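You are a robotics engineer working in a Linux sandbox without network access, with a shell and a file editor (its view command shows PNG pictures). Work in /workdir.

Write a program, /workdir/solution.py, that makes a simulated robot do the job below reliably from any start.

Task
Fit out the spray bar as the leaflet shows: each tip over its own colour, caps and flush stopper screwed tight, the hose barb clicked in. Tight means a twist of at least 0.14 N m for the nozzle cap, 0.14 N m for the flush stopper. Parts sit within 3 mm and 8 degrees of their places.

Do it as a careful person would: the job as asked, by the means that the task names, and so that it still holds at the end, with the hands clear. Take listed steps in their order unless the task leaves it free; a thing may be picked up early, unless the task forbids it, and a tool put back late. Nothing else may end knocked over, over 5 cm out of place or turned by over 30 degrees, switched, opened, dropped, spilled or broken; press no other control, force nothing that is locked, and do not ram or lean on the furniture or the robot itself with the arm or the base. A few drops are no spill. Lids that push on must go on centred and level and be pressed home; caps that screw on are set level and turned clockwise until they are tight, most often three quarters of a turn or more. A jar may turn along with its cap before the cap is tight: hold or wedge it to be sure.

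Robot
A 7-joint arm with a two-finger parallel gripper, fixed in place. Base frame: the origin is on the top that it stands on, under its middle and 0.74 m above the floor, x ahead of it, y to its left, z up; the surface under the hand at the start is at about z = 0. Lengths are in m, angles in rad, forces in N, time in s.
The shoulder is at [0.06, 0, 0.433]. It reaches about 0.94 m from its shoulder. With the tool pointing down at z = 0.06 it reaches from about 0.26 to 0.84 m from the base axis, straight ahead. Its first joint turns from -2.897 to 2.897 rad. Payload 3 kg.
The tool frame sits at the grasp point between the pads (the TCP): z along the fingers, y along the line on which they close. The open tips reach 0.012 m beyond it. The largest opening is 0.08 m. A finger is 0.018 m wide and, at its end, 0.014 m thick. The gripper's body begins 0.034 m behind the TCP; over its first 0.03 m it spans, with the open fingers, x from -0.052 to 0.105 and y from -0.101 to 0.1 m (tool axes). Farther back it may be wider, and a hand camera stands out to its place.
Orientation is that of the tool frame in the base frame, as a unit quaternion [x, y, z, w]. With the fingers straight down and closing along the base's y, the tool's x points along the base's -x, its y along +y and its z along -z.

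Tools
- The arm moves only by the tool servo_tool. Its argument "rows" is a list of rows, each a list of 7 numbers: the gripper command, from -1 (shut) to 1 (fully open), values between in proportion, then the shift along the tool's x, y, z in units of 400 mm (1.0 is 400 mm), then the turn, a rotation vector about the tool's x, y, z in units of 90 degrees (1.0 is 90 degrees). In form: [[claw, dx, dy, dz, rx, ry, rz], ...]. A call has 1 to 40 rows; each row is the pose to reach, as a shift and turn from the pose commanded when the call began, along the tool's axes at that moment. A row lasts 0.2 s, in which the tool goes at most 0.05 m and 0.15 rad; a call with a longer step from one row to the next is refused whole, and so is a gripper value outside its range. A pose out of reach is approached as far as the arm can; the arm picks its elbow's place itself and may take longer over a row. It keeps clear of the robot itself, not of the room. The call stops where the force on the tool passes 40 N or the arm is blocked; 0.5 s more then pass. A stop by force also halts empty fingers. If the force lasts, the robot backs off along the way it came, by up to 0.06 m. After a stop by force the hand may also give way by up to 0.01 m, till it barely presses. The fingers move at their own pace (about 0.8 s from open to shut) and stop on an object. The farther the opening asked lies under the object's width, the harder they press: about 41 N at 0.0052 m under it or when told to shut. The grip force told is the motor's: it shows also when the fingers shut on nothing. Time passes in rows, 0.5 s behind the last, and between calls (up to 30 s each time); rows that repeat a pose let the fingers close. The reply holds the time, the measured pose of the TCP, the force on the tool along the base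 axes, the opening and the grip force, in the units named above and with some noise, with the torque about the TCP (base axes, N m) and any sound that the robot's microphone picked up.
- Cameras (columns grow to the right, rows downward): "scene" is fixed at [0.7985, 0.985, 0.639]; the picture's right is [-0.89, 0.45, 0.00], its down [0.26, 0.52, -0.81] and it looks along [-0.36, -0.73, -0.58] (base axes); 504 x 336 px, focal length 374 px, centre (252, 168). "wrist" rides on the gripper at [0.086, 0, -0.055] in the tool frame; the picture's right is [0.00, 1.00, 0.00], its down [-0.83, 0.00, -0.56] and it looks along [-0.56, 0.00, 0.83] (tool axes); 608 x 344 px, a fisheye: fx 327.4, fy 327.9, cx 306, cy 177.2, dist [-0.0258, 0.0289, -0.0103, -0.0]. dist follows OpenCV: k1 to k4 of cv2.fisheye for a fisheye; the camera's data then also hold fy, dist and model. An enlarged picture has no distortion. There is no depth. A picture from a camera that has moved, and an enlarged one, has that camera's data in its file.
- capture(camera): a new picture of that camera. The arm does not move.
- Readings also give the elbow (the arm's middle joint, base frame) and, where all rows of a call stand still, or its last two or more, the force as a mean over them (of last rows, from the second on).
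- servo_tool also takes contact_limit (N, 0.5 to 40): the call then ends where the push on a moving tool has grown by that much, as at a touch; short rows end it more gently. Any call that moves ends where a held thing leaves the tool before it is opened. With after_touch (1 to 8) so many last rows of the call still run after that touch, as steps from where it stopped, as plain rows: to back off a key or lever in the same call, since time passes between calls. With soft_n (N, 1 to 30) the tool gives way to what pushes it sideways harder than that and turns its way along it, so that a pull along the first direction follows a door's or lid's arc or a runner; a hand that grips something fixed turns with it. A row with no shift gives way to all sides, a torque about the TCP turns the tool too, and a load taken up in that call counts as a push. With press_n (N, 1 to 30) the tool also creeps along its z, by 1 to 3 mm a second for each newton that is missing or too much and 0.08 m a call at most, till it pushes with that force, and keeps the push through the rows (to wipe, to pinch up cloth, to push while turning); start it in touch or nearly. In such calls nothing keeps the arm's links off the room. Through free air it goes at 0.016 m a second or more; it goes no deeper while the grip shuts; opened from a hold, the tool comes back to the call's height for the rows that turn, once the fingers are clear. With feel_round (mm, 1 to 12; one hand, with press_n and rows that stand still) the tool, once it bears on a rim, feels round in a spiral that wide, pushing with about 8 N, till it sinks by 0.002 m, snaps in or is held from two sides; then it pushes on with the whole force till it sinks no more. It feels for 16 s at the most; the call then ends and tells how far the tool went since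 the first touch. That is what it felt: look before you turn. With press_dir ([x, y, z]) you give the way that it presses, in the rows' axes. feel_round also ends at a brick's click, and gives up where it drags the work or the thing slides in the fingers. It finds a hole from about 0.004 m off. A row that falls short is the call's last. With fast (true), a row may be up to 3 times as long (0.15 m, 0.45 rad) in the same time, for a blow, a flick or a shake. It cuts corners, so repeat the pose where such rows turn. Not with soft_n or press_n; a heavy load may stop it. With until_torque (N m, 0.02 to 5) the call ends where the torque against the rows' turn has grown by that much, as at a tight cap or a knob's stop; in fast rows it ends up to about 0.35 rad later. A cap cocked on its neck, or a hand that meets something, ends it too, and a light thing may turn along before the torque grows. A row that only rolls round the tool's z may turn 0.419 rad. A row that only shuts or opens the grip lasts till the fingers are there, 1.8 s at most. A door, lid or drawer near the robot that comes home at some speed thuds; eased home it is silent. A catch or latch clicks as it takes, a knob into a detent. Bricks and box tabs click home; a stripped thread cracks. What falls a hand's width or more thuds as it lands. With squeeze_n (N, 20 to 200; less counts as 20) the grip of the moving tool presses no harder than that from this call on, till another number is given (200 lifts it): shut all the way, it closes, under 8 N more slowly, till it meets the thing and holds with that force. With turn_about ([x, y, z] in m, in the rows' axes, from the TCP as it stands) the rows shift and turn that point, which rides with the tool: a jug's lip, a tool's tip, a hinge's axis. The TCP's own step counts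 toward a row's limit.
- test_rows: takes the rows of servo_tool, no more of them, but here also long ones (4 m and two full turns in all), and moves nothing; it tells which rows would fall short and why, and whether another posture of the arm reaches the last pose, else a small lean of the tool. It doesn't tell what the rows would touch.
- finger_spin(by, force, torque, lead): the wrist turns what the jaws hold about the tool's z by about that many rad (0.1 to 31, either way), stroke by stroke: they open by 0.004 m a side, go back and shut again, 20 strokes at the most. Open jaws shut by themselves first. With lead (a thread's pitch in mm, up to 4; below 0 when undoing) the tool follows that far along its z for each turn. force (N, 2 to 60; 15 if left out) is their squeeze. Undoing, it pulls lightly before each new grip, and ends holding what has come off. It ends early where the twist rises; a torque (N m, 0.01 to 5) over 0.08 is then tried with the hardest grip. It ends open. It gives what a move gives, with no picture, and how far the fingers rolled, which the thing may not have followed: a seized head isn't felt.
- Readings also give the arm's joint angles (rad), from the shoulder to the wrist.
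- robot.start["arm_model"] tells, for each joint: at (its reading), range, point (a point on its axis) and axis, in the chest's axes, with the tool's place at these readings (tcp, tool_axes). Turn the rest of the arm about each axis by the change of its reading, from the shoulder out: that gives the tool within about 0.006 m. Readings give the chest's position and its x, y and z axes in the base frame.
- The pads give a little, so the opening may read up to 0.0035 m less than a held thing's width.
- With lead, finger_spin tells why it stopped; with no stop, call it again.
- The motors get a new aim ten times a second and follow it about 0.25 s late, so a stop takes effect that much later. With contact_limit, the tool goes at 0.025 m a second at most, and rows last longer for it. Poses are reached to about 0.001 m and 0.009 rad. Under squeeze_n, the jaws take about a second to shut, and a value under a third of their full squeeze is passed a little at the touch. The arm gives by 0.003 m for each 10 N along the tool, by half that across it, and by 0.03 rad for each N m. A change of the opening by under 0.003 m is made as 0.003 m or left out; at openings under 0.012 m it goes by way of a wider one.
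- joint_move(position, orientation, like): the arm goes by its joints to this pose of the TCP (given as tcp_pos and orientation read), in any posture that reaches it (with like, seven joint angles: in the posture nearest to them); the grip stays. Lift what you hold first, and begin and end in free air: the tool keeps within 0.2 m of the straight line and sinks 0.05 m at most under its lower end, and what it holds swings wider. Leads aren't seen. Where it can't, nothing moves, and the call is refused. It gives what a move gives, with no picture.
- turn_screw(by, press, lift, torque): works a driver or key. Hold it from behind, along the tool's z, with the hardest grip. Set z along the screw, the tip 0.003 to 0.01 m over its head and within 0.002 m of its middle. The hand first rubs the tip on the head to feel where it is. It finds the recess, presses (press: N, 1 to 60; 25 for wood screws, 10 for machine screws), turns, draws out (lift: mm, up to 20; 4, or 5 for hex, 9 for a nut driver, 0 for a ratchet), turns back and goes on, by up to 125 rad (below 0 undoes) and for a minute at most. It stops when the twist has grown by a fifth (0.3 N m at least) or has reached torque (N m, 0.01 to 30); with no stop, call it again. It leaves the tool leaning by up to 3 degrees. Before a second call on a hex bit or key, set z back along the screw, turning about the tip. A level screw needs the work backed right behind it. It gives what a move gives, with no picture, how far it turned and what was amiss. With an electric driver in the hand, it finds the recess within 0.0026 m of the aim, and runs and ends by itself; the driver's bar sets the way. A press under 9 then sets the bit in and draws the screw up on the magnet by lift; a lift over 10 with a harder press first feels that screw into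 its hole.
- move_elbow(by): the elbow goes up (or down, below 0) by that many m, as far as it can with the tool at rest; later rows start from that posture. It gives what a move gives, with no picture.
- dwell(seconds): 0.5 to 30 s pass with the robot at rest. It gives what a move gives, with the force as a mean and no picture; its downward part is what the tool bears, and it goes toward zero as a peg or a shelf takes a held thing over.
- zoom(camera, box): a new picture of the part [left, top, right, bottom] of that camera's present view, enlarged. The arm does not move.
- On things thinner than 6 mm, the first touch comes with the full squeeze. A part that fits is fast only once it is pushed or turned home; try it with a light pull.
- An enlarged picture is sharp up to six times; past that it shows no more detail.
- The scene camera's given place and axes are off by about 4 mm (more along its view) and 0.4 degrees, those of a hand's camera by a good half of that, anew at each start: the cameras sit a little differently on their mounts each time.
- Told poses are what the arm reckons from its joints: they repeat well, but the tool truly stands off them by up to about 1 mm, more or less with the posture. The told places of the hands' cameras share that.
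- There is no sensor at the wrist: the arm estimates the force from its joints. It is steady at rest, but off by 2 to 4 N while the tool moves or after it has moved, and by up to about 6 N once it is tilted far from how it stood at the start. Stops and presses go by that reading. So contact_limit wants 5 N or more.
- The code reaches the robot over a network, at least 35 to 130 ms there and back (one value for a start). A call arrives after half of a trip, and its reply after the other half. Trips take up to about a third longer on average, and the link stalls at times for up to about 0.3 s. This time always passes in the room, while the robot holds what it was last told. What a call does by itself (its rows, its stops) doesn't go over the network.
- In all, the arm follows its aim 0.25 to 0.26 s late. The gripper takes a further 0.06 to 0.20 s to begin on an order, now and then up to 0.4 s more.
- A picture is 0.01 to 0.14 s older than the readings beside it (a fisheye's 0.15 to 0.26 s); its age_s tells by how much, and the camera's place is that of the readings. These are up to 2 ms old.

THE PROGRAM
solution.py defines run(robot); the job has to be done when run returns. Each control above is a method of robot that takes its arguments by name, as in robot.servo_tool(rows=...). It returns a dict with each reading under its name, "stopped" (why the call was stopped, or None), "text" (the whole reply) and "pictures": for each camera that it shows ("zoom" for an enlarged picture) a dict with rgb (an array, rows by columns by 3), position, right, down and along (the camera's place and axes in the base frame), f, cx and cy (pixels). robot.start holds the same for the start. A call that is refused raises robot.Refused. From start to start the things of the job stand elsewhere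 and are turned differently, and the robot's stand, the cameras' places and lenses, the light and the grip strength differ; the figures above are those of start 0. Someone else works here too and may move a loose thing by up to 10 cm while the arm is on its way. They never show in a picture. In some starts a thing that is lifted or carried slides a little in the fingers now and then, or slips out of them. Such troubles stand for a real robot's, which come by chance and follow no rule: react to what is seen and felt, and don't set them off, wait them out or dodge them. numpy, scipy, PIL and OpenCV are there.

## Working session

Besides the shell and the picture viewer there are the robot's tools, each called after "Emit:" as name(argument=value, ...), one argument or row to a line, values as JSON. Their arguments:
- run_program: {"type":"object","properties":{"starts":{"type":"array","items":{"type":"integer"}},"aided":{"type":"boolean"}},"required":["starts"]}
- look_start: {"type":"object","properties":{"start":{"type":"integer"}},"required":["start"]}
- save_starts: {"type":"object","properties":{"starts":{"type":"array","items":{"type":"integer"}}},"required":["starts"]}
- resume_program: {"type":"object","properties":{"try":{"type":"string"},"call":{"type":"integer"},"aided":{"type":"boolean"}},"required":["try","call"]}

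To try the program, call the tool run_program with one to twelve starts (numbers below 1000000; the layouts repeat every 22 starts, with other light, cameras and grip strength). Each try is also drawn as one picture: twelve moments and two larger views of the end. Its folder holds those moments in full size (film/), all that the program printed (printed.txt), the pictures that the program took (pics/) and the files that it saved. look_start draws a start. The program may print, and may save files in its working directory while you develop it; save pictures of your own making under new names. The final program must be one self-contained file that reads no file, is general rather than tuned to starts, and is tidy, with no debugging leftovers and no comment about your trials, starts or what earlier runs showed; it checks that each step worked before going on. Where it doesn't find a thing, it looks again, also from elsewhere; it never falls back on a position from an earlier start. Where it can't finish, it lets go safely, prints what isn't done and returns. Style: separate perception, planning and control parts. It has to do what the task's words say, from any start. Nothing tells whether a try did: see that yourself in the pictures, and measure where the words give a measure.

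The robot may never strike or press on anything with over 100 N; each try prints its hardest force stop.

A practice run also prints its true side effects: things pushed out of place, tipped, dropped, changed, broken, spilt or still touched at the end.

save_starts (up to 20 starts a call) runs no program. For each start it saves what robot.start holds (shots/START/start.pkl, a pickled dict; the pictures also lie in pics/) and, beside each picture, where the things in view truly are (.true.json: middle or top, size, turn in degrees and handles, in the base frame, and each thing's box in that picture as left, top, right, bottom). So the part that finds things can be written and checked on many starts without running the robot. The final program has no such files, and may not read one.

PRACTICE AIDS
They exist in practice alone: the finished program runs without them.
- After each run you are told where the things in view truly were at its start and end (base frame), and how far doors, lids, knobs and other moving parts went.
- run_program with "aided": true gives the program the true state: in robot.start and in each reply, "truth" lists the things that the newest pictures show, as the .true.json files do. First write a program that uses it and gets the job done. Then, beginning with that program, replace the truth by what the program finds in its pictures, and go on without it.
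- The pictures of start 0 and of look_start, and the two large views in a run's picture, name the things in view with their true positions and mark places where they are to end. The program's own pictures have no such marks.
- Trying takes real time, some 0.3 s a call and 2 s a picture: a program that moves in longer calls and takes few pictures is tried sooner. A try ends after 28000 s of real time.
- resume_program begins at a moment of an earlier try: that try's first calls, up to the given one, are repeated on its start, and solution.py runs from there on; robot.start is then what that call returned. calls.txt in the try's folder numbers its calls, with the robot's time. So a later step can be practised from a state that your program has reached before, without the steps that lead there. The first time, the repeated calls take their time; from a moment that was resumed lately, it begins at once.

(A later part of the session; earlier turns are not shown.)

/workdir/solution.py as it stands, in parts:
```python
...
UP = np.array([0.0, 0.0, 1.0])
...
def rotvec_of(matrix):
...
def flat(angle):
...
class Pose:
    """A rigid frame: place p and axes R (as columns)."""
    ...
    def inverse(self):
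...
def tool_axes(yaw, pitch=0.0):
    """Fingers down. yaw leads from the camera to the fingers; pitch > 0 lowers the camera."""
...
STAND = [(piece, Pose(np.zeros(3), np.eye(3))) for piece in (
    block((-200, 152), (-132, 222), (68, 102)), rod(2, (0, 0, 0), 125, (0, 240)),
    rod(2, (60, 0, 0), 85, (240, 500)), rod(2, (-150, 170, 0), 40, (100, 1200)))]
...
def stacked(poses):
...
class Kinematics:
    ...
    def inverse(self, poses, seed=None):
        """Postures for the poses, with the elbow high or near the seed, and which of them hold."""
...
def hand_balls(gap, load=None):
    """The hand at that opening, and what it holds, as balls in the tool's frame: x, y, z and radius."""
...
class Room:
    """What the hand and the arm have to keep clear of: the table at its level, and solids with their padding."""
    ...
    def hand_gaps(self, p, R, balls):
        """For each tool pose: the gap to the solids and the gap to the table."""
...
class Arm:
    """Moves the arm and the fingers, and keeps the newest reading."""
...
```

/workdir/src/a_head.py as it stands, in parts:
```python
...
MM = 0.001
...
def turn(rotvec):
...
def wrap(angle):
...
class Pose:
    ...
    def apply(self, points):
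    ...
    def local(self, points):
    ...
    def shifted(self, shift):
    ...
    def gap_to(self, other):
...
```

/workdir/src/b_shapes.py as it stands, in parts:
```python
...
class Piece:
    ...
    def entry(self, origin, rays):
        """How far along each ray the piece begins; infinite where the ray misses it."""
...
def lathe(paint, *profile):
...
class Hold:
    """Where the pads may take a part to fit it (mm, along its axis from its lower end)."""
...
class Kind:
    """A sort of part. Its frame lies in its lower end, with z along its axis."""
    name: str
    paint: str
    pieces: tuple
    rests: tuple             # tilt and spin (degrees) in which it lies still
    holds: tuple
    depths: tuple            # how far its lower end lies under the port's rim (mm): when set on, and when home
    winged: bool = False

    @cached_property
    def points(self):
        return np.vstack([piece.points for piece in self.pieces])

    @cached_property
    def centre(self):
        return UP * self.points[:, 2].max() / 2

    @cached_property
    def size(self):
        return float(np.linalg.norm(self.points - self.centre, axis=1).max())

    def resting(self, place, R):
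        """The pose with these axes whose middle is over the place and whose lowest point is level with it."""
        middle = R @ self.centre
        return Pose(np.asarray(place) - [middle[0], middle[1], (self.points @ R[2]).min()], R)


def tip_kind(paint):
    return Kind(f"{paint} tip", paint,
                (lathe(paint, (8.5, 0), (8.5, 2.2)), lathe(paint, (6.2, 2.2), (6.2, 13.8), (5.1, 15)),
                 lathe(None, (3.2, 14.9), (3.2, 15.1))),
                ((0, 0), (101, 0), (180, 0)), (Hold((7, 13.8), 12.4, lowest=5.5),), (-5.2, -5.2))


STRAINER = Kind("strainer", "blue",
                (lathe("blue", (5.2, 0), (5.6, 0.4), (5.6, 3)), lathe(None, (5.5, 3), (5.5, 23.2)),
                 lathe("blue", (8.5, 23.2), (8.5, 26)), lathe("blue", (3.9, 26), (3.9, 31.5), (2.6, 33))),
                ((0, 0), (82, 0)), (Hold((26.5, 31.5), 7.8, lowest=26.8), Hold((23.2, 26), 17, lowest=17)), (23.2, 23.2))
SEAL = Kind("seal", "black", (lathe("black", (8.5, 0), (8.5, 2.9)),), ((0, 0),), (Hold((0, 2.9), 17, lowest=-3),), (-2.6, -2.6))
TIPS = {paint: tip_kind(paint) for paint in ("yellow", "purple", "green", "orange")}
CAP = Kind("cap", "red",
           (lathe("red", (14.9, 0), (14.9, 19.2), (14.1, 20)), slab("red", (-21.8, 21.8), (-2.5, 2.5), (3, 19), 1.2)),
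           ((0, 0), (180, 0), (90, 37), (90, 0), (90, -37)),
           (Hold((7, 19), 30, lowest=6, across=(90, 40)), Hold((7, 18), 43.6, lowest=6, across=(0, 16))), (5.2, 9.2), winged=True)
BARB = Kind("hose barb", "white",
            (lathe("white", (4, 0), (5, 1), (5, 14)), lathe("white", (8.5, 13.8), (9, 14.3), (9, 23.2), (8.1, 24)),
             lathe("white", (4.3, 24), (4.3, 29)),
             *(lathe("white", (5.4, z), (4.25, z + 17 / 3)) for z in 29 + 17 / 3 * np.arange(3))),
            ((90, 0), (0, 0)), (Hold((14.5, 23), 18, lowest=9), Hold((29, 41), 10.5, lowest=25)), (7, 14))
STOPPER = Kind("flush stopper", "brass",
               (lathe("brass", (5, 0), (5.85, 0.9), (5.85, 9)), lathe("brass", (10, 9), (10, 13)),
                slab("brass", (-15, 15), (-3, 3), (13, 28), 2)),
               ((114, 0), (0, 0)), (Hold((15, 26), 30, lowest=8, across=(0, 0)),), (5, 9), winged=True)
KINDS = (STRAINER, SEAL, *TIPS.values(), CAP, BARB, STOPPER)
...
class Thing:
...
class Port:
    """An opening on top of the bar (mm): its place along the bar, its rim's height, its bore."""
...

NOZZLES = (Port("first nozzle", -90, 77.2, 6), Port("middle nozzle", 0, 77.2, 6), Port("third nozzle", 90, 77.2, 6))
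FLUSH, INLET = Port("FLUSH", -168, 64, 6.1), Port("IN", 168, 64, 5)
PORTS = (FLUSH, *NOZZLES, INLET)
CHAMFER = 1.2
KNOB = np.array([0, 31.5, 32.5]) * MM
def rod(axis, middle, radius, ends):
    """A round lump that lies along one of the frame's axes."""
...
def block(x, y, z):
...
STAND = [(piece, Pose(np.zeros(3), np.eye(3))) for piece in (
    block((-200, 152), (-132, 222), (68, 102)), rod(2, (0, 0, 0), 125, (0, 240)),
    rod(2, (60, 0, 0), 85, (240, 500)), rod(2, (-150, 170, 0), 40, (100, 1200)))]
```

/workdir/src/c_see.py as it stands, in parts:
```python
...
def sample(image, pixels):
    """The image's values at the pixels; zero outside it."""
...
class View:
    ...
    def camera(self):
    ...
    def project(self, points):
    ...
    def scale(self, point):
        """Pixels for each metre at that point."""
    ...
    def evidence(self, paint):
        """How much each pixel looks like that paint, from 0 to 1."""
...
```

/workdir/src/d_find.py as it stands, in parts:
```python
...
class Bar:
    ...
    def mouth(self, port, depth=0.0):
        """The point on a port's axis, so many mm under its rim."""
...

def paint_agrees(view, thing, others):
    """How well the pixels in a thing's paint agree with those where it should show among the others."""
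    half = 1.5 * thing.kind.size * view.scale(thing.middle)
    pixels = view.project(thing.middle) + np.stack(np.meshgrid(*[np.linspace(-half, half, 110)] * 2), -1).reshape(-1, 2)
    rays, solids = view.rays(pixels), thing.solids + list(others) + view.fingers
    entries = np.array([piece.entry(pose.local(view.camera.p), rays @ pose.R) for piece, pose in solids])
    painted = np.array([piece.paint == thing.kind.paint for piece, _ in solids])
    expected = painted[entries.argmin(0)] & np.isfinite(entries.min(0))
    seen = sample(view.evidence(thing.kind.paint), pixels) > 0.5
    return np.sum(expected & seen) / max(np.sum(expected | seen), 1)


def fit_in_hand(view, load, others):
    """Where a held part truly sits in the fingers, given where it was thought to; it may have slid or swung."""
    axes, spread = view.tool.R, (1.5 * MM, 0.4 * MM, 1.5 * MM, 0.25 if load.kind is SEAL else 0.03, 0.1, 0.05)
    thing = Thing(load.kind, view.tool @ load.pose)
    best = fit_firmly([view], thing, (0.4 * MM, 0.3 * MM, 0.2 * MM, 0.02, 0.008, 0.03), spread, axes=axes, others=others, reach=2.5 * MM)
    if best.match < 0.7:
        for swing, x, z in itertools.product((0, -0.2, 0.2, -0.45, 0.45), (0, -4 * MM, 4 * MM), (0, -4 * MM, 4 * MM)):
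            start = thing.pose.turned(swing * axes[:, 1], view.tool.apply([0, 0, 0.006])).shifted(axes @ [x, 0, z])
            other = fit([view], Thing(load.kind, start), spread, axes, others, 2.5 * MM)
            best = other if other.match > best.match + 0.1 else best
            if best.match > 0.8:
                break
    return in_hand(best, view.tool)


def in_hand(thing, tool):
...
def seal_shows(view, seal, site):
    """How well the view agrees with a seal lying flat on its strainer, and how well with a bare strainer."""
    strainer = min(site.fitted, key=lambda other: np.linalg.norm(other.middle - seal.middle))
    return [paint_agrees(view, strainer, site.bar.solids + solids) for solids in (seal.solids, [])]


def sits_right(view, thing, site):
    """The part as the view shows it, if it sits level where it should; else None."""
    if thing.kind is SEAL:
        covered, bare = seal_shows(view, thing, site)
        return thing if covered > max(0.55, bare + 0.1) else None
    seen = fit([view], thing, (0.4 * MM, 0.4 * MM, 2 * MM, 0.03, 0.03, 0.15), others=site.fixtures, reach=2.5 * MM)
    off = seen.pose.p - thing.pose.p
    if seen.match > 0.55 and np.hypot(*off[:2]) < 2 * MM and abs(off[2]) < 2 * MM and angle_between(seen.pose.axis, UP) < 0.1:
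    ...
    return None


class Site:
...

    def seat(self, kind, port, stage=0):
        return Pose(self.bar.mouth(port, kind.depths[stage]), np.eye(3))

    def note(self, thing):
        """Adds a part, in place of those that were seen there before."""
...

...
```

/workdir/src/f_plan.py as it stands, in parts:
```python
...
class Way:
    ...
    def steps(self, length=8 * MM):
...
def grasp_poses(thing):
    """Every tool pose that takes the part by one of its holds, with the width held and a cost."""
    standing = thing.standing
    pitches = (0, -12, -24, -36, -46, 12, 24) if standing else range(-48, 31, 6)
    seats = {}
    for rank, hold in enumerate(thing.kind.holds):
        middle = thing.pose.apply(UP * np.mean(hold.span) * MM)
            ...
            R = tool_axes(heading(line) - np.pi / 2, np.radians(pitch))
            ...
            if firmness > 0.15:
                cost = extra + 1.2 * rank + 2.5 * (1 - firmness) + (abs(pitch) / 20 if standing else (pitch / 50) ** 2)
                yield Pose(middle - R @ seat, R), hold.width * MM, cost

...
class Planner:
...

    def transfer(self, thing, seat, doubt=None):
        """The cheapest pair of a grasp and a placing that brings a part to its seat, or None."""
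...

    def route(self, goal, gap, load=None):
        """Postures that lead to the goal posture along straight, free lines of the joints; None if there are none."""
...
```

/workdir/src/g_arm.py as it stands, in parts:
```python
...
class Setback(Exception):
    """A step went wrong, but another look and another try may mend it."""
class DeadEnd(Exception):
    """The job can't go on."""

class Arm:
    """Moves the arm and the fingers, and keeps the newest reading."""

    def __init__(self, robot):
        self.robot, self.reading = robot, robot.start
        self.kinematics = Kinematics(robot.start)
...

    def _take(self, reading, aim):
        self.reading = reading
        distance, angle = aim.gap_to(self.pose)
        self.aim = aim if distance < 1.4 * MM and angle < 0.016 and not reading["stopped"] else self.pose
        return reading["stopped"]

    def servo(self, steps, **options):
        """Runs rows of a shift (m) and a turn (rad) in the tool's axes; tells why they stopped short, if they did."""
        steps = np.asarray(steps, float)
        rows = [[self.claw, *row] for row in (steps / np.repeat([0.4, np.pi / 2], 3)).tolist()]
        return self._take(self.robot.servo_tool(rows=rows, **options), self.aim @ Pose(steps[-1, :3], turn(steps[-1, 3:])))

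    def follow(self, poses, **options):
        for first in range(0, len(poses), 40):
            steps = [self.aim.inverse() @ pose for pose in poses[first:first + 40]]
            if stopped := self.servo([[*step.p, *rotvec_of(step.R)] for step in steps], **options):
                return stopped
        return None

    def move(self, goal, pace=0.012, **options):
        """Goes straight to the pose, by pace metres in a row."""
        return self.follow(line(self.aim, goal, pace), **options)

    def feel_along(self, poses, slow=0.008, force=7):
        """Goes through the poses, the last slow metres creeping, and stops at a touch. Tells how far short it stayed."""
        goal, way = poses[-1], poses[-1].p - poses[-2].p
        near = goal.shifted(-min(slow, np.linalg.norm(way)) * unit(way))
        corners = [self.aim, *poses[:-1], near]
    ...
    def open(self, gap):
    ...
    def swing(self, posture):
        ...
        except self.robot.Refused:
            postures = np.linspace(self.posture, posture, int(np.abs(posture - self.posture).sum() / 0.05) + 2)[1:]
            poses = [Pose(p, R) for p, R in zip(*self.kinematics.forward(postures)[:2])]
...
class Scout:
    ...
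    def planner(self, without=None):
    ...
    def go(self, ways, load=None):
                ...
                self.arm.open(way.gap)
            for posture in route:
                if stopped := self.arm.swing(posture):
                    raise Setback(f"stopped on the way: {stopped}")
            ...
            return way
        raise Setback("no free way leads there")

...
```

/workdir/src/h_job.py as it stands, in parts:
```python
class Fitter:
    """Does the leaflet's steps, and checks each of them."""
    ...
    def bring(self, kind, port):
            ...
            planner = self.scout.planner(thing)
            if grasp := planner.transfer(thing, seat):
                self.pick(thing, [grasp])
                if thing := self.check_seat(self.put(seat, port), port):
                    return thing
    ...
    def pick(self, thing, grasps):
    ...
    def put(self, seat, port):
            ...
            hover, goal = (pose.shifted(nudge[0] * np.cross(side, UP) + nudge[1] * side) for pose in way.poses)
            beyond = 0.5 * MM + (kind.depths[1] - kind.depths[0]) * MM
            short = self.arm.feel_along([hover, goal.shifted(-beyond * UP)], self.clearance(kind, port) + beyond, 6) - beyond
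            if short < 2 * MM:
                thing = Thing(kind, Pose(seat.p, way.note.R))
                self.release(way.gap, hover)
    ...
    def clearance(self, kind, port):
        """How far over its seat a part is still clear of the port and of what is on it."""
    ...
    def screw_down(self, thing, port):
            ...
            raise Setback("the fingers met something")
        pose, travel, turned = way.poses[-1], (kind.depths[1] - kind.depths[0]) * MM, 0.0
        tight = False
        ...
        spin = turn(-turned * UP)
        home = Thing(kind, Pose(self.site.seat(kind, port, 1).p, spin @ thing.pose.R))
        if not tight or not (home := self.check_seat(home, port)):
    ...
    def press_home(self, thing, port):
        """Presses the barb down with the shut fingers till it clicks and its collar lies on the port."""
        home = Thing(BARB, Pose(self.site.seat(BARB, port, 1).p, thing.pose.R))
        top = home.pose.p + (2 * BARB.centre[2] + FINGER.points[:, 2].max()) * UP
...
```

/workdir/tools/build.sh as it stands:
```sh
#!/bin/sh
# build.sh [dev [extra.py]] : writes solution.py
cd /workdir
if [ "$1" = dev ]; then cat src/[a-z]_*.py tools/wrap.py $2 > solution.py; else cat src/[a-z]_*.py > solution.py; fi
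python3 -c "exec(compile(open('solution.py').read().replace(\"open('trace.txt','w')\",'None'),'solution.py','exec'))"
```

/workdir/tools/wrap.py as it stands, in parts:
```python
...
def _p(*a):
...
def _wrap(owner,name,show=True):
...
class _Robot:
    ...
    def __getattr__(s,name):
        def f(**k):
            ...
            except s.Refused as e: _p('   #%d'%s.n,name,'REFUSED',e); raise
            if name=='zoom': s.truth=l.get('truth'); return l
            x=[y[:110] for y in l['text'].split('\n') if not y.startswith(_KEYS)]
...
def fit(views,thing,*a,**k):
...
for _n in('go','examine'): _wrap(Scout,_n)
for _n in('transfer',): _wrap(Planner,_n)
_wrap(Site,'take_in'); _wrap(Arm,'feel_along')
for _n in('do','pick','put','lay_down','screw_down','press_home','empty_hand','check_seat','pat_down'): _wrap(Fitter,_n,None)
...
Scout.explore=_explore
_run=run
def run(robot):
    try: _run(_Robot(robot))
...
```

```bash
cd /workdir && sed -n '1212,1226p;1245,1250p' runs/016_start66/trace.txt | cut -c1-250; grep -n "^61[4-8]\b" runs/016_start66/calls.txt; python3 - <<'E'
import pickle,numpy as np
G=pickle.load(open('/workdir/runs/016_start66/log.pkl','rb'))
s=G['start']; print([k for k in s]); print(s['text'][:1500])
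E
```

```text
   go [17] -> <way [236.6 -54.8  79.9] c2.3 pitch31 yaw140 n1 gap19> (8.5s)
     #612 view 192
   take_in <view 191> -> None (0.4s)
   take_in <view 192> -> None (1.8s)
   examine <green tip [196.9 -22.   10.1] fl2.6 tilt0 yaw-2 m0.72> -> <green tip [197.5 -20.2  13.2] fl5.7 tilt0 yaw-11 m0.92> (19.7s)
   transfer <green tip [197.5 -20.2  13.2] fl5.7 tilt0 yaw-11 m0.92> [498.8 336.8  82.2] -> <way [198.5 -20.3  25.2] c3.3 pitch-36 yaw-10 n2 gap24> (0.7s)
>> pick <green tip [197.5 -20.2  13.2] fl5.7 tilt0 yaw-11 m0.92> [<way [198.5 -20.3  25.2] c3.3 pitch-36 yaw-10 n2 gap24>]
     #613 servo 1  t1146 [236.3 -54.5  79.6] F [0.8, 1.5, -1.6] Mz 0.26 gap 24.2 q7 -3.278   (2.9s)
   #614 joint_move REFUSED it found no way there; nothing moved
     #615 servo 20  t1151 [227.3 -43.9  80.8] F [0.3, -0.3, -2.6] Mz 0.24 gap 24.2 q7 -2.587   (3.1s)
     #616 servo 20  t1157 [218.3 -34.7  81.5] F [-1.0, -0.3, -1.1] Mz 0.06 gap 24.2 q7 -2.238   (4.5s)
     #617 servo 20  t1161 [207.9 -27.3  83.5] F [-1.0, 0.8, -0.5] Mz 0.16 gap 24.2 q7 -1.51   (3.4s)
     #618 servo 20  t1164 [203.2 -23.   84. ] F [0.2, 0.5, -0.9] Mz 0.1 gap 24.2 q7 -1.145  ["out of reach, approached as far as the arm can: row 12 (row 12: the arm would meet the robot's body; short by "] (2.9s)
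   go [<way [198.5 -20.3  25.2] c3.3 pitch-36 yaw-10 n2 gap24>] -> <way [198.5 -20.3  25.2] c3.3 pitch-36 yaw-10 n2 gap24> (16.9s)
     #619 view 193 TRUE green nozzle tip [0.196, -0.02, 0.013] tilt0 yaw160.0 z[0.005, 0.02]
     #632 view 195
   take_in <view 194> -> None (0.4s)
   take_in <view 195> -> None (1.6s)
   examine <green tip [197.5 -20.2  13.2] fl5.7 tilt0 yaw-11 m0.92> -> <green tip [197.5 -20.2  13. ] fl5.5 tilt0 yaw1 m0.92> (24.8s)
   transfer <green tip [197.5 -20.2  13. ] fl5.5 tilt0 yaw1 m0.92> [498.8 336.8  82.2] -> <way [198.6 -20.4  25. ] c3.3 pitch-36 yaw-10 n2 gap24> (0.6s)
>> pick <green tip [197.5 -20.2  13. ] fl5.5 tilt0 yaw1 m0.92> [<way [198.6 -20.4  25. ] c3.3 pitch-36 yaw-10 n2 gap24>]
614:614 1151.1 s servo_tool
615:615 1156.8 s servo_tool
616:616 1161.4 s servo_tool
617:617 1164.4 s servo_tool
618:618 1164.8 s zoom
['stopped', 'text', 'clock', 'tcp_pos', 'orientation', 'wrist_force', 'moment', 'finger_gap', 'finger_force', 'joint angles', 'elbow', 'chest position', 'chest axes', 'truth', 'pictures', 'arm_model']
clock: 0.0
tcp_pos: [0.4487, -0.0209, 0.3021]
orientation: [0.0, 1.0, 0.0, 0.001]
wrist_force: [0.0, 0.0, 0.0]
moment: [0.0, 0.0, 0.0]
finger_gap: 0.0801
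finger_force: 0.2
joint angles: [-0.047, -0.26, -0.007, 2.735, -0.003, 0.665, -0.051]
elbow: [0.0589, -0.001, 0.76]
chest position: [-0.0, -0.0001, 0.4332]
chest axes: [[1.0, -0.0002, 0.0], [0.0002, 1.0, 0.0], [0.0, 0.0, 1.0]]
```

```bash
cd /workdir && cat > /tmp/x.py <<'E'
def run(robot):
    import pickle
    arm=Arm(robot); k=arm.kinematics; rng=np.random.default_rng(0)
    poses=[Pose(rng.uniform(0.17,0.3)*flat(rng.uniform(-1.3,1.3))+rng.uniform(0.02,0.12)*UP,tool_axes(rng.uniform(-np.pi,np.pi),np.radians(rng.uniform(-50,30)))) for _ in range(1500)]
    q,ok=k.inverse(poses); out=[]
    room=Room(0,STAND); g,h=room.hand_gaps(*stacked(poses),hand_balls(0.025))
    for pose,qq,o,gg,hh in zip(poses,q,ok,g,h):
        if o and gg>-0.005 and hh>0 and (gg<0.03 or rng.random()<0.4) and len(out)<260:
            a=arm.pose.inverse()@Pose(pose.p+[0.1,0,0.1],pose.R); b=arm.pose.inverse()@pose
            r=robot.test_rows(rows=[[0,*(s.p/0.4),*(rotvec_of(s.R)/(np.pi/2))] for s in (a,b)])
            out.append((pose.p,pose.R,qq,gg,{kk:v for kk,v in r.items() if kk!='pictures'}))
    pickle.dump((robot.start,out),open('log.pkl','wb')); print(len(out)); print(out[0][-1])
E
cat src/[a-z]_*.py /tmp/x.py > solution.py
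```

```text
(no output)
```

Emit:
run_program(
  starts=[0],
  aided=true,
)

```text
start 0: the program ran to its end; ended at 22 s after 260 calls; force stops 0; side effects: none; picture: runs/017_start0/film.png
truly, at the start (base frame, m): nozzle strainer middle [0.694, 0.371, 0.017], turned -89.0 degrees; rubber seal middle [0.682, 0.548, 0.017], turned -135.0 degrees; green nozzle tip middle [0.196, -0.02, 0.013], turned 160.0 degrees; nozzle strainer middle [0.632, 0.335, 0.017], turned 43.0 degrees; rubber seal middle [0.647, 0.513, 0.017], turned -135.0 degrees; purple nozzle tip middle [0.368, 0.1, 0.008], turned -150.0 degrees; nozzle strainer middle [0.48, 0.233, 0.017], turned 107.0 degrees; rubber seal middle [0.612, 0.477, 0.017], turned -135.0 degrees; yellow nozzle tip middle [0.41, 0.168, 0.008], turned 42.0 degrees; nozzle cap middle [0.253, -0.091, 0.01], turned 83.0 degrees; nozzle cap middle [0.246, 0.192, 0.01], turned -120.0 degrees; nozzle cap middle [0.427, 0.087, 0.01], turned 28.0 degrees; hose barb middle [0.38, 0.376, 0.009], turned -170.0 degrees; flush stopper middle [0.473, 0.451, 0.008], turned 131.0 degrees; orange nozzle tip middle [0.249, 0.016, 0.019], turned -135.0 degrees; leaflet middle [0.682, 0.124, 0.133], turned -138.0 degrees
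truly, at the end (base frame, m): nozzle strainer middle [0.694, 0.371, 0.017], turned -89.0 degrees; rubber seal middle [0.682, 0.548, 0.017], turned -135.0 degrees; green nozzle tip middle [0.196, -0.02, 0.013], turned 160.0 degrees; nozzle strainer middle [0.632, 0.335, 0.017], turned 43.0 degrees; rubber seal middle [0.647, 0.513, 0.017], turned -135.0 degrees; purple nozzle tip middle [0.368, 0.1, 0.008], turned -150.0 degrees; nozzle strainer middle [0.48, 0.233, 0.017], turned 107.0 degrees; rubber seal middle [0.612, 0.477, 0.017], turned -135.0 degrees; yellow nozzle tip middle [0.41, 0.168, 0.008], turned 42.0 degrees; nozzle cap middle [0.253, -0.091, 0.01], turned 83.0 degrees; nozzle cap middle [0.246, 0.192, 0.01], turned -120.0 degrees; nozzle cap middle [0.427, 0.087, 0.01], turned 28.0 degrees; hose barb middle [0.38, 0.376, 0.009], turned -170.0 degrees; flush stopper middle [0.473, 0.451, 0.008], turned 131.0 degrees; orange nozzle tip middle [0.249, 0.016, 0.019], turned -135.0 degrees; leaflet middle [0.682, 0.124, 0.133], turned -138.0 degrees
260
{'stopped': None, 'text': 'every row is in reach', 'every row is in reach': '', 'truth': [{'name': 'nozzle strainer', 'centre': [0.694, 0.371, 0.017], 'size': [0.017, 0.017, 0.033], 'yaw': -89.0, 'tilt': 0, 'foot_top_z': [0.0, 0.033]}, {'name': 'rubber seal', 'centre': [0.682, 0.548, 0.017], 'size': [0.017, 0.017, 0.003], 'yaw': -135.0, 'tilt': 0, 'foot_top_z': [0.015, 0.018]}, {'name': 'green nozzle tip', 'centre': [0.196, -0.02, 0.013], 'size': [0.017, 0.017, 0.015], 'yaw': 160.0, 'tilt': 0, 'foot_top_z': [0.005, 0.02]}, {'name': 'nozzle strainer', 'centre': [0.632, 0.335, 0.017], 'size': [0.017, 0.017, 0.033], 'yaw': 43.0, 'tilt': 0, 'foot_top_z': [0.0, 0.033]}, {'name': 'rubber seal', 'centre': [0.647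, 0.513, 0.017], 'size': [0.017, 0.017, 0.003], 'yaw': -135.0, 'tilt': 0, 'foot_top_z': [0.015, 0.018]}, {'name': 'purple nozzle tip', 'centre': [0.368, 0.1, 0.008], 'size': [0.017, 0.017, 0.015], 'yaw': -150.0, 'tilt': 0, 'foot_top_z': [0.0, 0.015]}, {'name': 'nozzle strainer', 'centre': [0.48, 0.233, 0.017], 'size': [0.017, 0.017, 0.033], 'yaw': 107.0, 'tilt': 0, 'foot_top_z': [0.0, 0.033]}, {'name': 'rubber seal', 'centre': [0.612, 0.477, 0.017], 'size': [0.017, 0.017, 0.003], 'yaw': -135.0, 'tilt': 0, 'foot_top_z': [0.015, 0.018]}, {'name': 'yellow nozzle tip', 'centre': [0.41, 0.168, 0.008], 'size': [0.017, 0.017, 0.015], 'yaw': 42.0, 'tilt': 0, 'foot_top_z': [0.0, 0.015]}, {'name': 'nozzle cap', 'centre': [0.253, -0.091, 0.01], 'size': [0.044, 0.03, 0.02], 'yaw': 83.0, 'tilt': 0, 'foot_top_z': [0.0, 0.02]}, {'name': 'nozzle cap', 'centre': [0.246, 0.192, 0.01], 'size': [0.044, 0.03, 0.02], 'yaw': -120.0, 'tilt': 0, 'foot_top_z': [0.0, 0.02]}, {'name': 'nozzle cap', 'centre': [0.427, 0.087, 0.01], 'size': [0.044, 0.03, 0.02], 'yaw': 28.0, 'tilt': 0, 'foot_top_z': [0.0, 0.02]}, {'name': 'hose barb', 'centre': [0.38, 0.376, 0.009], 'size': [0.018, 0.018, 0.046], 'yaw': -170.0, 'tilt': 90, 'foot_top_z': [0.0, 0.018]}, {'name': 'flush stopper', 'centre': [0.473, 0.451, 0.008], 'size': [0.03, 0.02, 0.028], 'yaw': 131.0, 'tilt': 114, 'foot_top_z': [-0.006, 0.023]}, {'name': 'orange nozzle tip', 'centre': [0.249, 0.016, 0.019], 'size': [0.017, 0.017, 0.015], 'yaw': -135.0, 'tilt': 0, 'foot_top_z': [0.011, 0.026]}, {'name': 'leaflet', 'centre': [0.682, 0.124, 0.133], 'size': [0.42, 0.193, 0.265], 'yaw': -138.0, 'tilt': 0, 'foot_top_z': [0.0, 0.265]}]}
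```

```bash
cd /workdir && export PYTHONPATH=$PYTHONPATH:. && cat > /tmp/a.py <<'E'
exec(open('tools/dev.py').read())
import re,collections
start,out=pickle.load(open('runs/017_start0/log.pkl','rb'))
print(collections.Counter(re.sub(r'[-0-9.]+','#',o[-1]['text']) for o in out).most_common(12))
ok=np.array(['every row' in o[-1]['text'] or 'another posture' in o[-1]['text'] and 'no other' not in o[-1]['text'] for o in out])
P=np.array([o[0] for o in out]); R=np.array([o[1] for o in out]); balls=hand_balls(0.025)
pts=P[:,None]+balls[:,:3]@R.transpose(0,2,1)
d=np.where(pts[...,2]>0.1,np.hypot(pts[...,0]-0.06,pts[...,1])-balls[:,3],1).min(1)
g=np.array([o[3] for o in out])
for lo in np.arange(0.05,0.2,0.01):
    m=(d>=lo)&(d<lo+0.01); print(round(lo,2),m.sum(),ok[m].sum(),np.round(g[m&~ok]*1000))
E
python3 /tmp/a.py
```

```text
[('every row is in reach', 118), ("would fall short: row #, # (row #: the arm would meet the robot's body; short by # m and # rad; another posture of the arm reaches the last pose)", 75), ("would fall short: row # (row #: the arm would meet the robot's body; short by # m and # rad; no clear posture reaches the last pose from here; it does with the tool turned by [#, #, #] rad about the base axes)", 20), ("would fall short: row #, # (row #: the arm would meet the robot's body; short by # m and # rad; no clear posture reaches the last pose from here; it does with the tool turned by [#, #, #] rad about the base axes)", 16), ('would fall short: row #, # (row #: joint #, # at its end (# is at the shoulder); short by # m and # rad; another posture of the arm reaches the last pose)', 9), ("would fall short: row # (row #: the arm would meet the robot's body; short by # m and # rad; another posture of the arm reaches the last pose)", 5), ('would fall short: row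 # (row #: joint # at its end (# is at the shoulder); short by # m and # rad; another posture of the arm reaches the last pose)', 4), ("would fall short: row # (row #: the arm would meet the robot's body; short by # m and # rad; no clear posture reaches the last pose from here)", 3), ("would fall short: row #, # (row #: the arm would meet the robot's body; short by # m and # rad; no clear posture reaches the last pose from here)", 3), ('would fall short: row # (row #: joint #, # at its end (# is at the shoulder); short by # m and # rad; no clear posture reaches the last pose from here; it does with the tool turned by [#, #, #] rad about the base axes)', 2), ('would fall short: row # (row #: joint # at its end (# is at the shoulder); short by # m and # rad; no clear posture reaches the last pose from here; it does with the tool turned by [#, #, #] rad about the base axes)', 2), ('would fall short: row # (row #: joint #, # at its end (# is at the shoulder); short by # m and # rad; another posture of the arm reaches the last pose)', 1)]
0.05 1 0 [-3.]
0.06 3 0 [-2. -4. -4.]
0.07 10 0 [12.  7.  5. -0. 11.  3. -2.  7.  6.  7.]
0.08 14 5 [-2.  1. 10.  8.  0. -2.  9. 17. -1.]
0.09 24 18 [ 9.  4. 24. -5.  2.  4.]
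0.1 25 25 []
0.11 28 25 [ 6. -3. -0.]
0.12 26 25 [7.]
0.13 34 32 [-2. -1.]
0.14 22 19 [-2.  1.  0.]
0.15 26 22 [-5.  0. -3. -0.]
0.16 14 14 []
0.17 15 10 [ 3. -4.  4. -1. -5.]
0.18 4 4 []
0.19 8 7 [-2.]
0.2 3 3 []
```

```bash
cd /workdir && export PYTHONPATH=$PYTHONPATH:. && cat > /tmp/e.py <<'E'
from tools.ed import sub
sub('b_shapes.py',
'''    depths: tuple            # how far its lower end lies under the port's rim (mm): when set on, and when home
''','''    heights: tuple           # of its lower end over the table (mm): where the port begins to guide it, set on, home
''',
'(Hold((7, 13.8), 12.4, lowest=5.5),), (-5.2, -5.2))','(Hold((7, 13.8), 12.4, lowest=5.5),), (85, 82.1, 82.1))',
('STRAINER = Kind(','TIPS = {'),'''STRAINER = Kind("strainer", "blue",
                (lathe("blue", (3.9, 0), (5.6, 1.7), (5.6, 3.2)), lathe(None, (5.75, 3.2), (5.75, 22.2)),
                 lathe("blue", (8.45, 22.2), (8.45, 25.1)), lathe("blue", (4, 25.1), (4, 32), (3.2, 33)),
                 lathe(None, (2.8, 32.9), (2.8, 33.1))),
                ((0, 0), (82, 0)), (Hold((26, 32), 8, lowest=25.8), Hold((22.2, 25.1), 17, lowest=20)), (70, 54, 54))
SEAL = Kind("seal", "black", (lathe("black", (8.5, 0), (8.5, 2.9)),), ((0, 0),), (Hold((0, 2.9), 17, lowest=-3),), (85.8, 79.1, 79.1))
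''',
'across=(0, 16))), (5.2, 9.2), winged=True)','across=(0, 16))), (74.5, 72, 68), winged=True)',
'Hold((29, 41), 10.5, lowest=25)), (7, 14))','Hold((29, 41), 10.5, lowest=25)), (59.5, 56, 50))',
'across=(0, 0)),), (5, 9), winged=True)','across=(0, 0)),), (61, 59, 55), winged=True)',
'''NOZZLES = (Port("first nozzle", -90, 77.2, 6), Port("middle nozzle", 0, 77.2, 6), Port("third nozzle", 90, 77.2, 6))
FLUSH, INLET = Port("FLUSH", -168, 64, 6.1), Port("IN", 168, 64, 5)''',
'''NOZZLES = (Port("first nozzle", -90, 76.2, 6), Port("middle nozzle", 0, 76.2, 6), Port("third nozzle", 90, 76.2, 6))
FLUSH, INLET = Port("FLUSH", -168, 62.5, 6.1), Port("IN", 168, 62.5, 5)''',
'CHAMFER = 1.2','CHAMFER = 1.0',
'''    block((-200, 152), (-132, 222), (68, 102)), rod(2, (0, 0, 0), 125, (0, 240)),
    rod(2, (60, 0, 0), 85, (240, 500)), rod(2, (-150, 170, 0), 40, (100, 1200)))]''',
'''    block((-200, 157), (-137, 227), (64, 107)), rod(2, (0, 0, 0), 125, (0, 240)),
    rod(2, (60, 0, 0), 98, (100, 500)), rod(2, (-150, 170, 0), 40, (100, 1200)))]''')
sub('d_find.py',
('    def seat(self, kind','    def note('),'''    def seat(self, kind, port, home=False):
        return Pose(self.bar.mouth(port, port.top - kind.heights[1 + home]), np.eye(3))

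''')
sub('f_plan.py',
'''    pitches = (0, -12, -24, -36, -46, 12, 24) if standing else range(-48, 31, 6)
''','''    pitches = (0, -12, -24, -36, -46, 12, 24) if standing else range(-48, 31, 6)
    lean = 4 if thing.kind is SEAL and not thing.perched else 20
''',
'cost = extra + 1.2 * rank + 2.5 * (1 - firmness) + (abs(pitch) / 20 if standing else (pitch / 50) ** 2)',
'cost = extra + 2 * rank + 2.5 * (1 - firmness) + (abs(pitch) / lean if standing else (pitch / 50) ** 2)',
('    def transfer(self','    def route('),'''    def transfers(self, thing, seat):
        """Yields the grasps from which a part can be brought to its seat, roughly the cheapest first."""
        grasps, placings = itertools.islice(self.grasps(thing, grasp_poses(thing)), 64), {}
        while batch := list(itertools.islice(grasps, 8)):
            for grasp in batch:
                load = in_hand(thing, grasp.poses[-1])
                key = grasp.note, *np.round(load.pose.axis, 1)
                if key not in placings:
                    placings[key] = next(self.placings(load, grasp.note, seat), None)
                grasp.cost += placings[key].cost if placings[key] else np.inf
            yield from sorted((grasp for grasp in batch if grasp.cost < np.inf), key=lambda grasp: grasp.cost)

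''')
sub('g_arm.py',
'''class Arm:
    """Moves the arm and the fingers, and keeps the newest reading."""
''','''class Arm:
    """Moves the arm and the fingers, and keeps the newest reading."""

    SHORT = "the arm fell short"
''',
('    def _take(self','    def move('),'''    def _take(self, reading, aim):
        self.reading = reading
        distance, angle = aim.gap_to(self.pose)
        self.aim = aim if distance < 1.4 * MM and angle < 0.016 and not reading["stopped"] else self.pose
        return reading["stopped"] or (self.SHORT if distance > 8 * MM or angle > 0.06 else None)

    def _rows(self, steps):
        return [[self.claw, *row] for row in (np.asarray(steps, float) / np.repeat([0.4, np.pi / 2], 3)).tolist()]

    def _steps(self, poses):
        return [[*step.p, *rotvec_of(step.R)] for step in (self.aim.inverse() @ pose for pose in poses)]

    def servo(self, steps, **options):
        """Runs rows of a shift (m) and a turn (rad) in the tool's axes; tells why they stopped short, if they did."""
        aim = self.aim @ Pose(np.array(steps[-1][:3], float), turn(steps[-1][3:]))
        return self._take(self.robot.servo_tool(rows=self._rows(steps), **options), aim)

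    def follow(self, poses, **options):
        for first in range(0, len(poses), 40):
            if stopped := self.servo(self._steps(poses[first:first + 40]), **options):
                return stopped
        return None

    def can_follow(self, poses):
        return not poses or "fall short" not in self.robot.test_rows(rows=self._rows(self._steps(poses)))["text"]

''',
'np.abs(posture - self.posture).sum() / 0.05) + 2)[1:]','np.abs(posture - self.posture).sum() / 0.035) + 2)[1:]',
('''            for posture in route:
                if stopped''','''        raise Setback("no free way'''),'''            stopped = next(filter(None, map(self.arm.swing, route)), None)
            if not stopped and self.arm.can_follow(way.poses[1:]):
                return way
            if stopped not in (None, Arm.SHORT):
                raise Setback(f"stopped on the way: {stopped}")
''')
sub('h_job.py',
'''            if grasp := planner.transfer(thing, seat):
                self.pick(thing, [grasp])
''','''            grasps = planner.transfers(thing, seat)
            if grasp := next(grasps, None):
                self.pick(thing, itertools.chain([grasp], grasps))
''',
('            beyond = 0.5 * MM','                thing = Thing(kind, Pose(seat.p'),'''            beyond = 0.5 * MM + (kind.heights[1] - kind.heights[2]) * MM
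            self.arm.feel_along([hover, goal.shifted(-beyond * UP)], self.clearance(kind, port) + beyond, 9)
            if self.arm.pose.apply(self.load.pose.p)[2] < self.site.bar.level + kind.heights[0] * MM:
''',
'pose, travel, turned = way.poses[-1], (kind.depths[1] - kind.depths[0]) * MM, 0.0','pose, travel, turned = way.poses[-1], (kind.heights[1] - kind.heights[2]) * MM, 0.0',
'self.site.seat(kind, port, 1).p, spin','self.site.seat(kind, port, home=True).p, spin',
'self.site.seat(BARB, port, 1).p','self.site.seat(BARB, port, home=True).p')
sub('tools/wrap.py',
"for _n in('transfer',): _wrap(Planner,_n)\n","",
"            if name=='zoom': s.truth","            if name=='test_rows':\n                if 'every row' not in l['text']: _p('     #%d'%s.n,l['text'][:150])\n                return l\n            if name=='zoom': s.truth",
"_run=run\n","""_eh=Fitter.empty_hand
def _empty(self):
    _S['setbacks']=_S.get('setbacks',0)+1
    if _S['setbacks']>_MAXSET: raise DeadEnd('dev abort')
    _eh(self)
Fitter.empty_hand=_empty; _MAXSET=4
_run=run
""")
E
python3 /tmp/e.py && tools/build.sh dev && cat > /tmp/a.py <<'E'
exec(open('tools/dev.py').read())
G,eye,site,V=load('016_start66')
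for n in (19,20,23,24,79,81):
    v=V(n)
    t=min([t for t in v.truth if 'strainer' in t['name']],key=lambda t:np.linalg.norm(v.project(np.array(t['centre']))-v.frame/2))
    th=Thing(STRAINER,Pose(np.array([*t['centre'][:2],t['foot_top_z'][0]]),np.eye(3)))
    th=fit([v],th,(1*MM,1*MM,0.3*MM,1e-3,1e-3,1e-3),others=site.bar.solids)
    print(n,t['centre'],t['tilt'],th.pose.p,th.match)
for run,ns in (('016_start66',(160,177,178)),('016_start67',(134,135))):
  G,eye,site,V=load(run)
  for n in ns:
    v=V(n); t=min([t for t in v.truth if 'strainer' in t['name']],key=lambda t:np.linalg.norm(v.project(np.array(t['centre']))-v.frame/2))
    p=np.array(t['centre'])*[1,1,0]; site.fitted=[Thing(STRAINER,Pose(p+0.054*UP,np.eye(3)))]
    print(n,seal_shows(v,Thing(SEAL,Pose(p+0.0791*UP,np.eye(3))),site))
E
python3 /tmp/a.py
```

```text
19 [0.632, 0.335, 0.017] 0 [0.6314 0.3358 0.0003] 0.9493730068206787
20 [0.631, 0.334, 0.076] 0 [0.6301 0.3351 0.0606] 0.9247763156890869
23 [0.254, 0.332, 0.017] 0 [0.254  0.3333 0.0002] 0.9589641094207764
24 [0.253, 0.332, 0.076] 0 [0.2536 0.3336 0.0596] 0.8436882495880127
79 [0.251, 0.332, 0.077] 0 [0.2505 0.3339 0.0603] 0.7646219730377197
81 [0.371, 0.209, 0.071] 0 [0.3714 0.2104 0.0542] 0.9857142567634583
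160 [np.float64(0.5966101694915255), np.float64(0.43815915627996166)]
177 [np.float64(0.5670995670995671), np.float64(0.32640144665461124)]
178 [np.float64(0.4107142857142857), np.float64(0.4007707129094412)]
134 [np.float64(0.4750402576489533), np.float64(0.38361266294227186)]
135 [np.float64(0.5354477611940298), np.float64(0.34976303317535545)]
```

```bash
cd /workdir && export PYTHONPATH=$PYTHONPATH:. && cat > /tmp/a.py <<'E'
exec(open('tools/dev.py').read())
ims=[]
for run,ns in (('016_start66',(160,177,178,81)),('016_start67',(134,135,136,128))):
  G,eye,site,V=load(run)
  for n in ns:
    v=V(n); t=min([t for t in v.truth if 'strainer' in t['name']],key=lambda t:np.linalg.norm(v.project(np.array(t['centre']))-v.frame/2))
    p=np.array(t['centre'])*[1,1,0]; st=Thing(STRAINER,Pose(p+0.054*UP,np.eye(3)))
    im,w=zoomed(v,p+0.08*UP,0.016,360)
    ims.append(label(im,str(n)))
sheet(ims,4)
E
python3 /tmp/a.py
```

```text
(no output)
```

View /tmp/m.png

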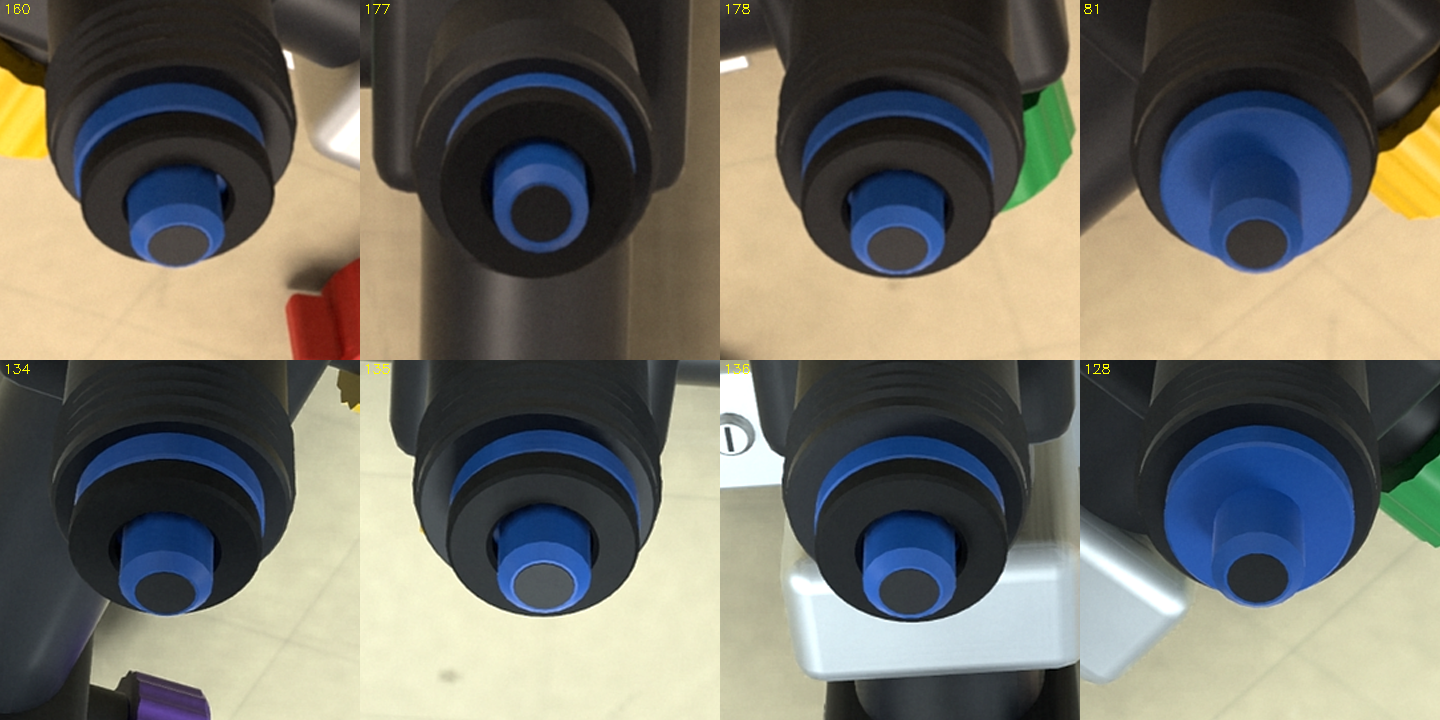

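```bash
cd /workdir && export PYTHONPATH=$PYTHONPATH:. && cat > /tmp/e.py <<'E'
from tools.ed import sub
sub('d_find.py',
('def paint_agrees(','def fit_in_hand('),'''def paint_agrees(view, thing, others):
    """How well the pixels in a thing's paint agree with those where it should show among the others, within 2 mm."""
    cell = 0.3 * MM * view.scale(thing.middle)
    pixels = view.project(thing.middle) + cell * np.stack(np.meshgrid(*[np.arange(-80, 81)] * 2), -1)
    rays, solids = view.rays(pixels[7:-7, 7:-7]).reshape(-1, 3), thing.solids + list(others) + view.fingers
    entries = np.array([piece.entry(pose.local(view.camera.p), rays @ pose.R) for piece, pose in solids])
    painted = np.array([piece.paint == thing.kind.paint for piece, _ in solids])
    expected = (painted[entries.argmin(0)] & np.isfinite(entries.min(0))).reshape(147, 147).astype(np.float32)
    seen = (sample(view.evidence(thing.kind.paint), pixels) > 0.5).astype(np.float32)
    both = cv2.matchTemplate(seen, expected, cv2.TM_CCORR).max()
    return both / max(expected.sum() + seen.sum() - both, 1)


''',
'return [paint_agrees(view, strainer, site.bar.solids + solids) for solids in (seal.solids, [])]',
'''port = [(piece, pose) for piece, pose in site.bar.solids if np.linalg.norm(pose.apply(piece.points.mean(0)) - seal.middle) < 0.06]
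    return [paint_agrees(view, strainer, port + solids) for solids in (seal.solids, [])]''')
E
python3 /tmp/e.py; cat > /tmp/a.py <<'E'
exec(open('tools/dev.py').read())
for run,ns in (('016_start66',(160,177,178,81)),('016_start67',(134,135,136,128))):
  G,eye,site,V=load(run)
  for n in ns:
    v=V(n); t=min([t for t in v.truth if 'strainer' in t['name']],key=lambda t:np.linalg.norm(v.project(np.array(t['centre']))-v.frame/2))
    p=np.array(t['centre'])*[1,1,0]; site.fitted=[Thing(STRAINER,Pose(p+0.054*UP,np.eye(3)))]; site.bar.pose.p[2]=0; t0=time.time()
    print(n,np.round(seal_shows(v,Thing(SEAL,Pose(p+0.0791*UP,np.eye(3))),site),2),round(time.time()-t0,2))
E
python3 /tmp/a.py
```

```text
160 [0.67 0.48] 0.19
177 [0.57 0.38] 0.19
178 [0.67 0.45] 0.21
81 [0.31 0.92] 0.2
134 [0.67 0.47] 0.16
135 [0.7  0.43] 0.16
136 [0.69 0.43] 0.15
128 [0.32 0.93] 0.17
```

```bash
cd /workdir && export PYTHONPATH=$PYTHONPATH:. && sed -i 's/return thing if covered > max(0.55, bare + 0.1) else None/return thing if covered > max(0.5, bare + 0.1) else None/' src/d_find.py && cat > /tmp/x.py <<'E'
def _steps(self):
    yield from ((CAP,NOZZLES[1]),(BARB, INLET), (STOPPER, FLUSH))
Fitter.steps=_steps; _MAXSET=2
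E
tools/build.sh dev /tmp/x.py
```

```text
(no output)
```

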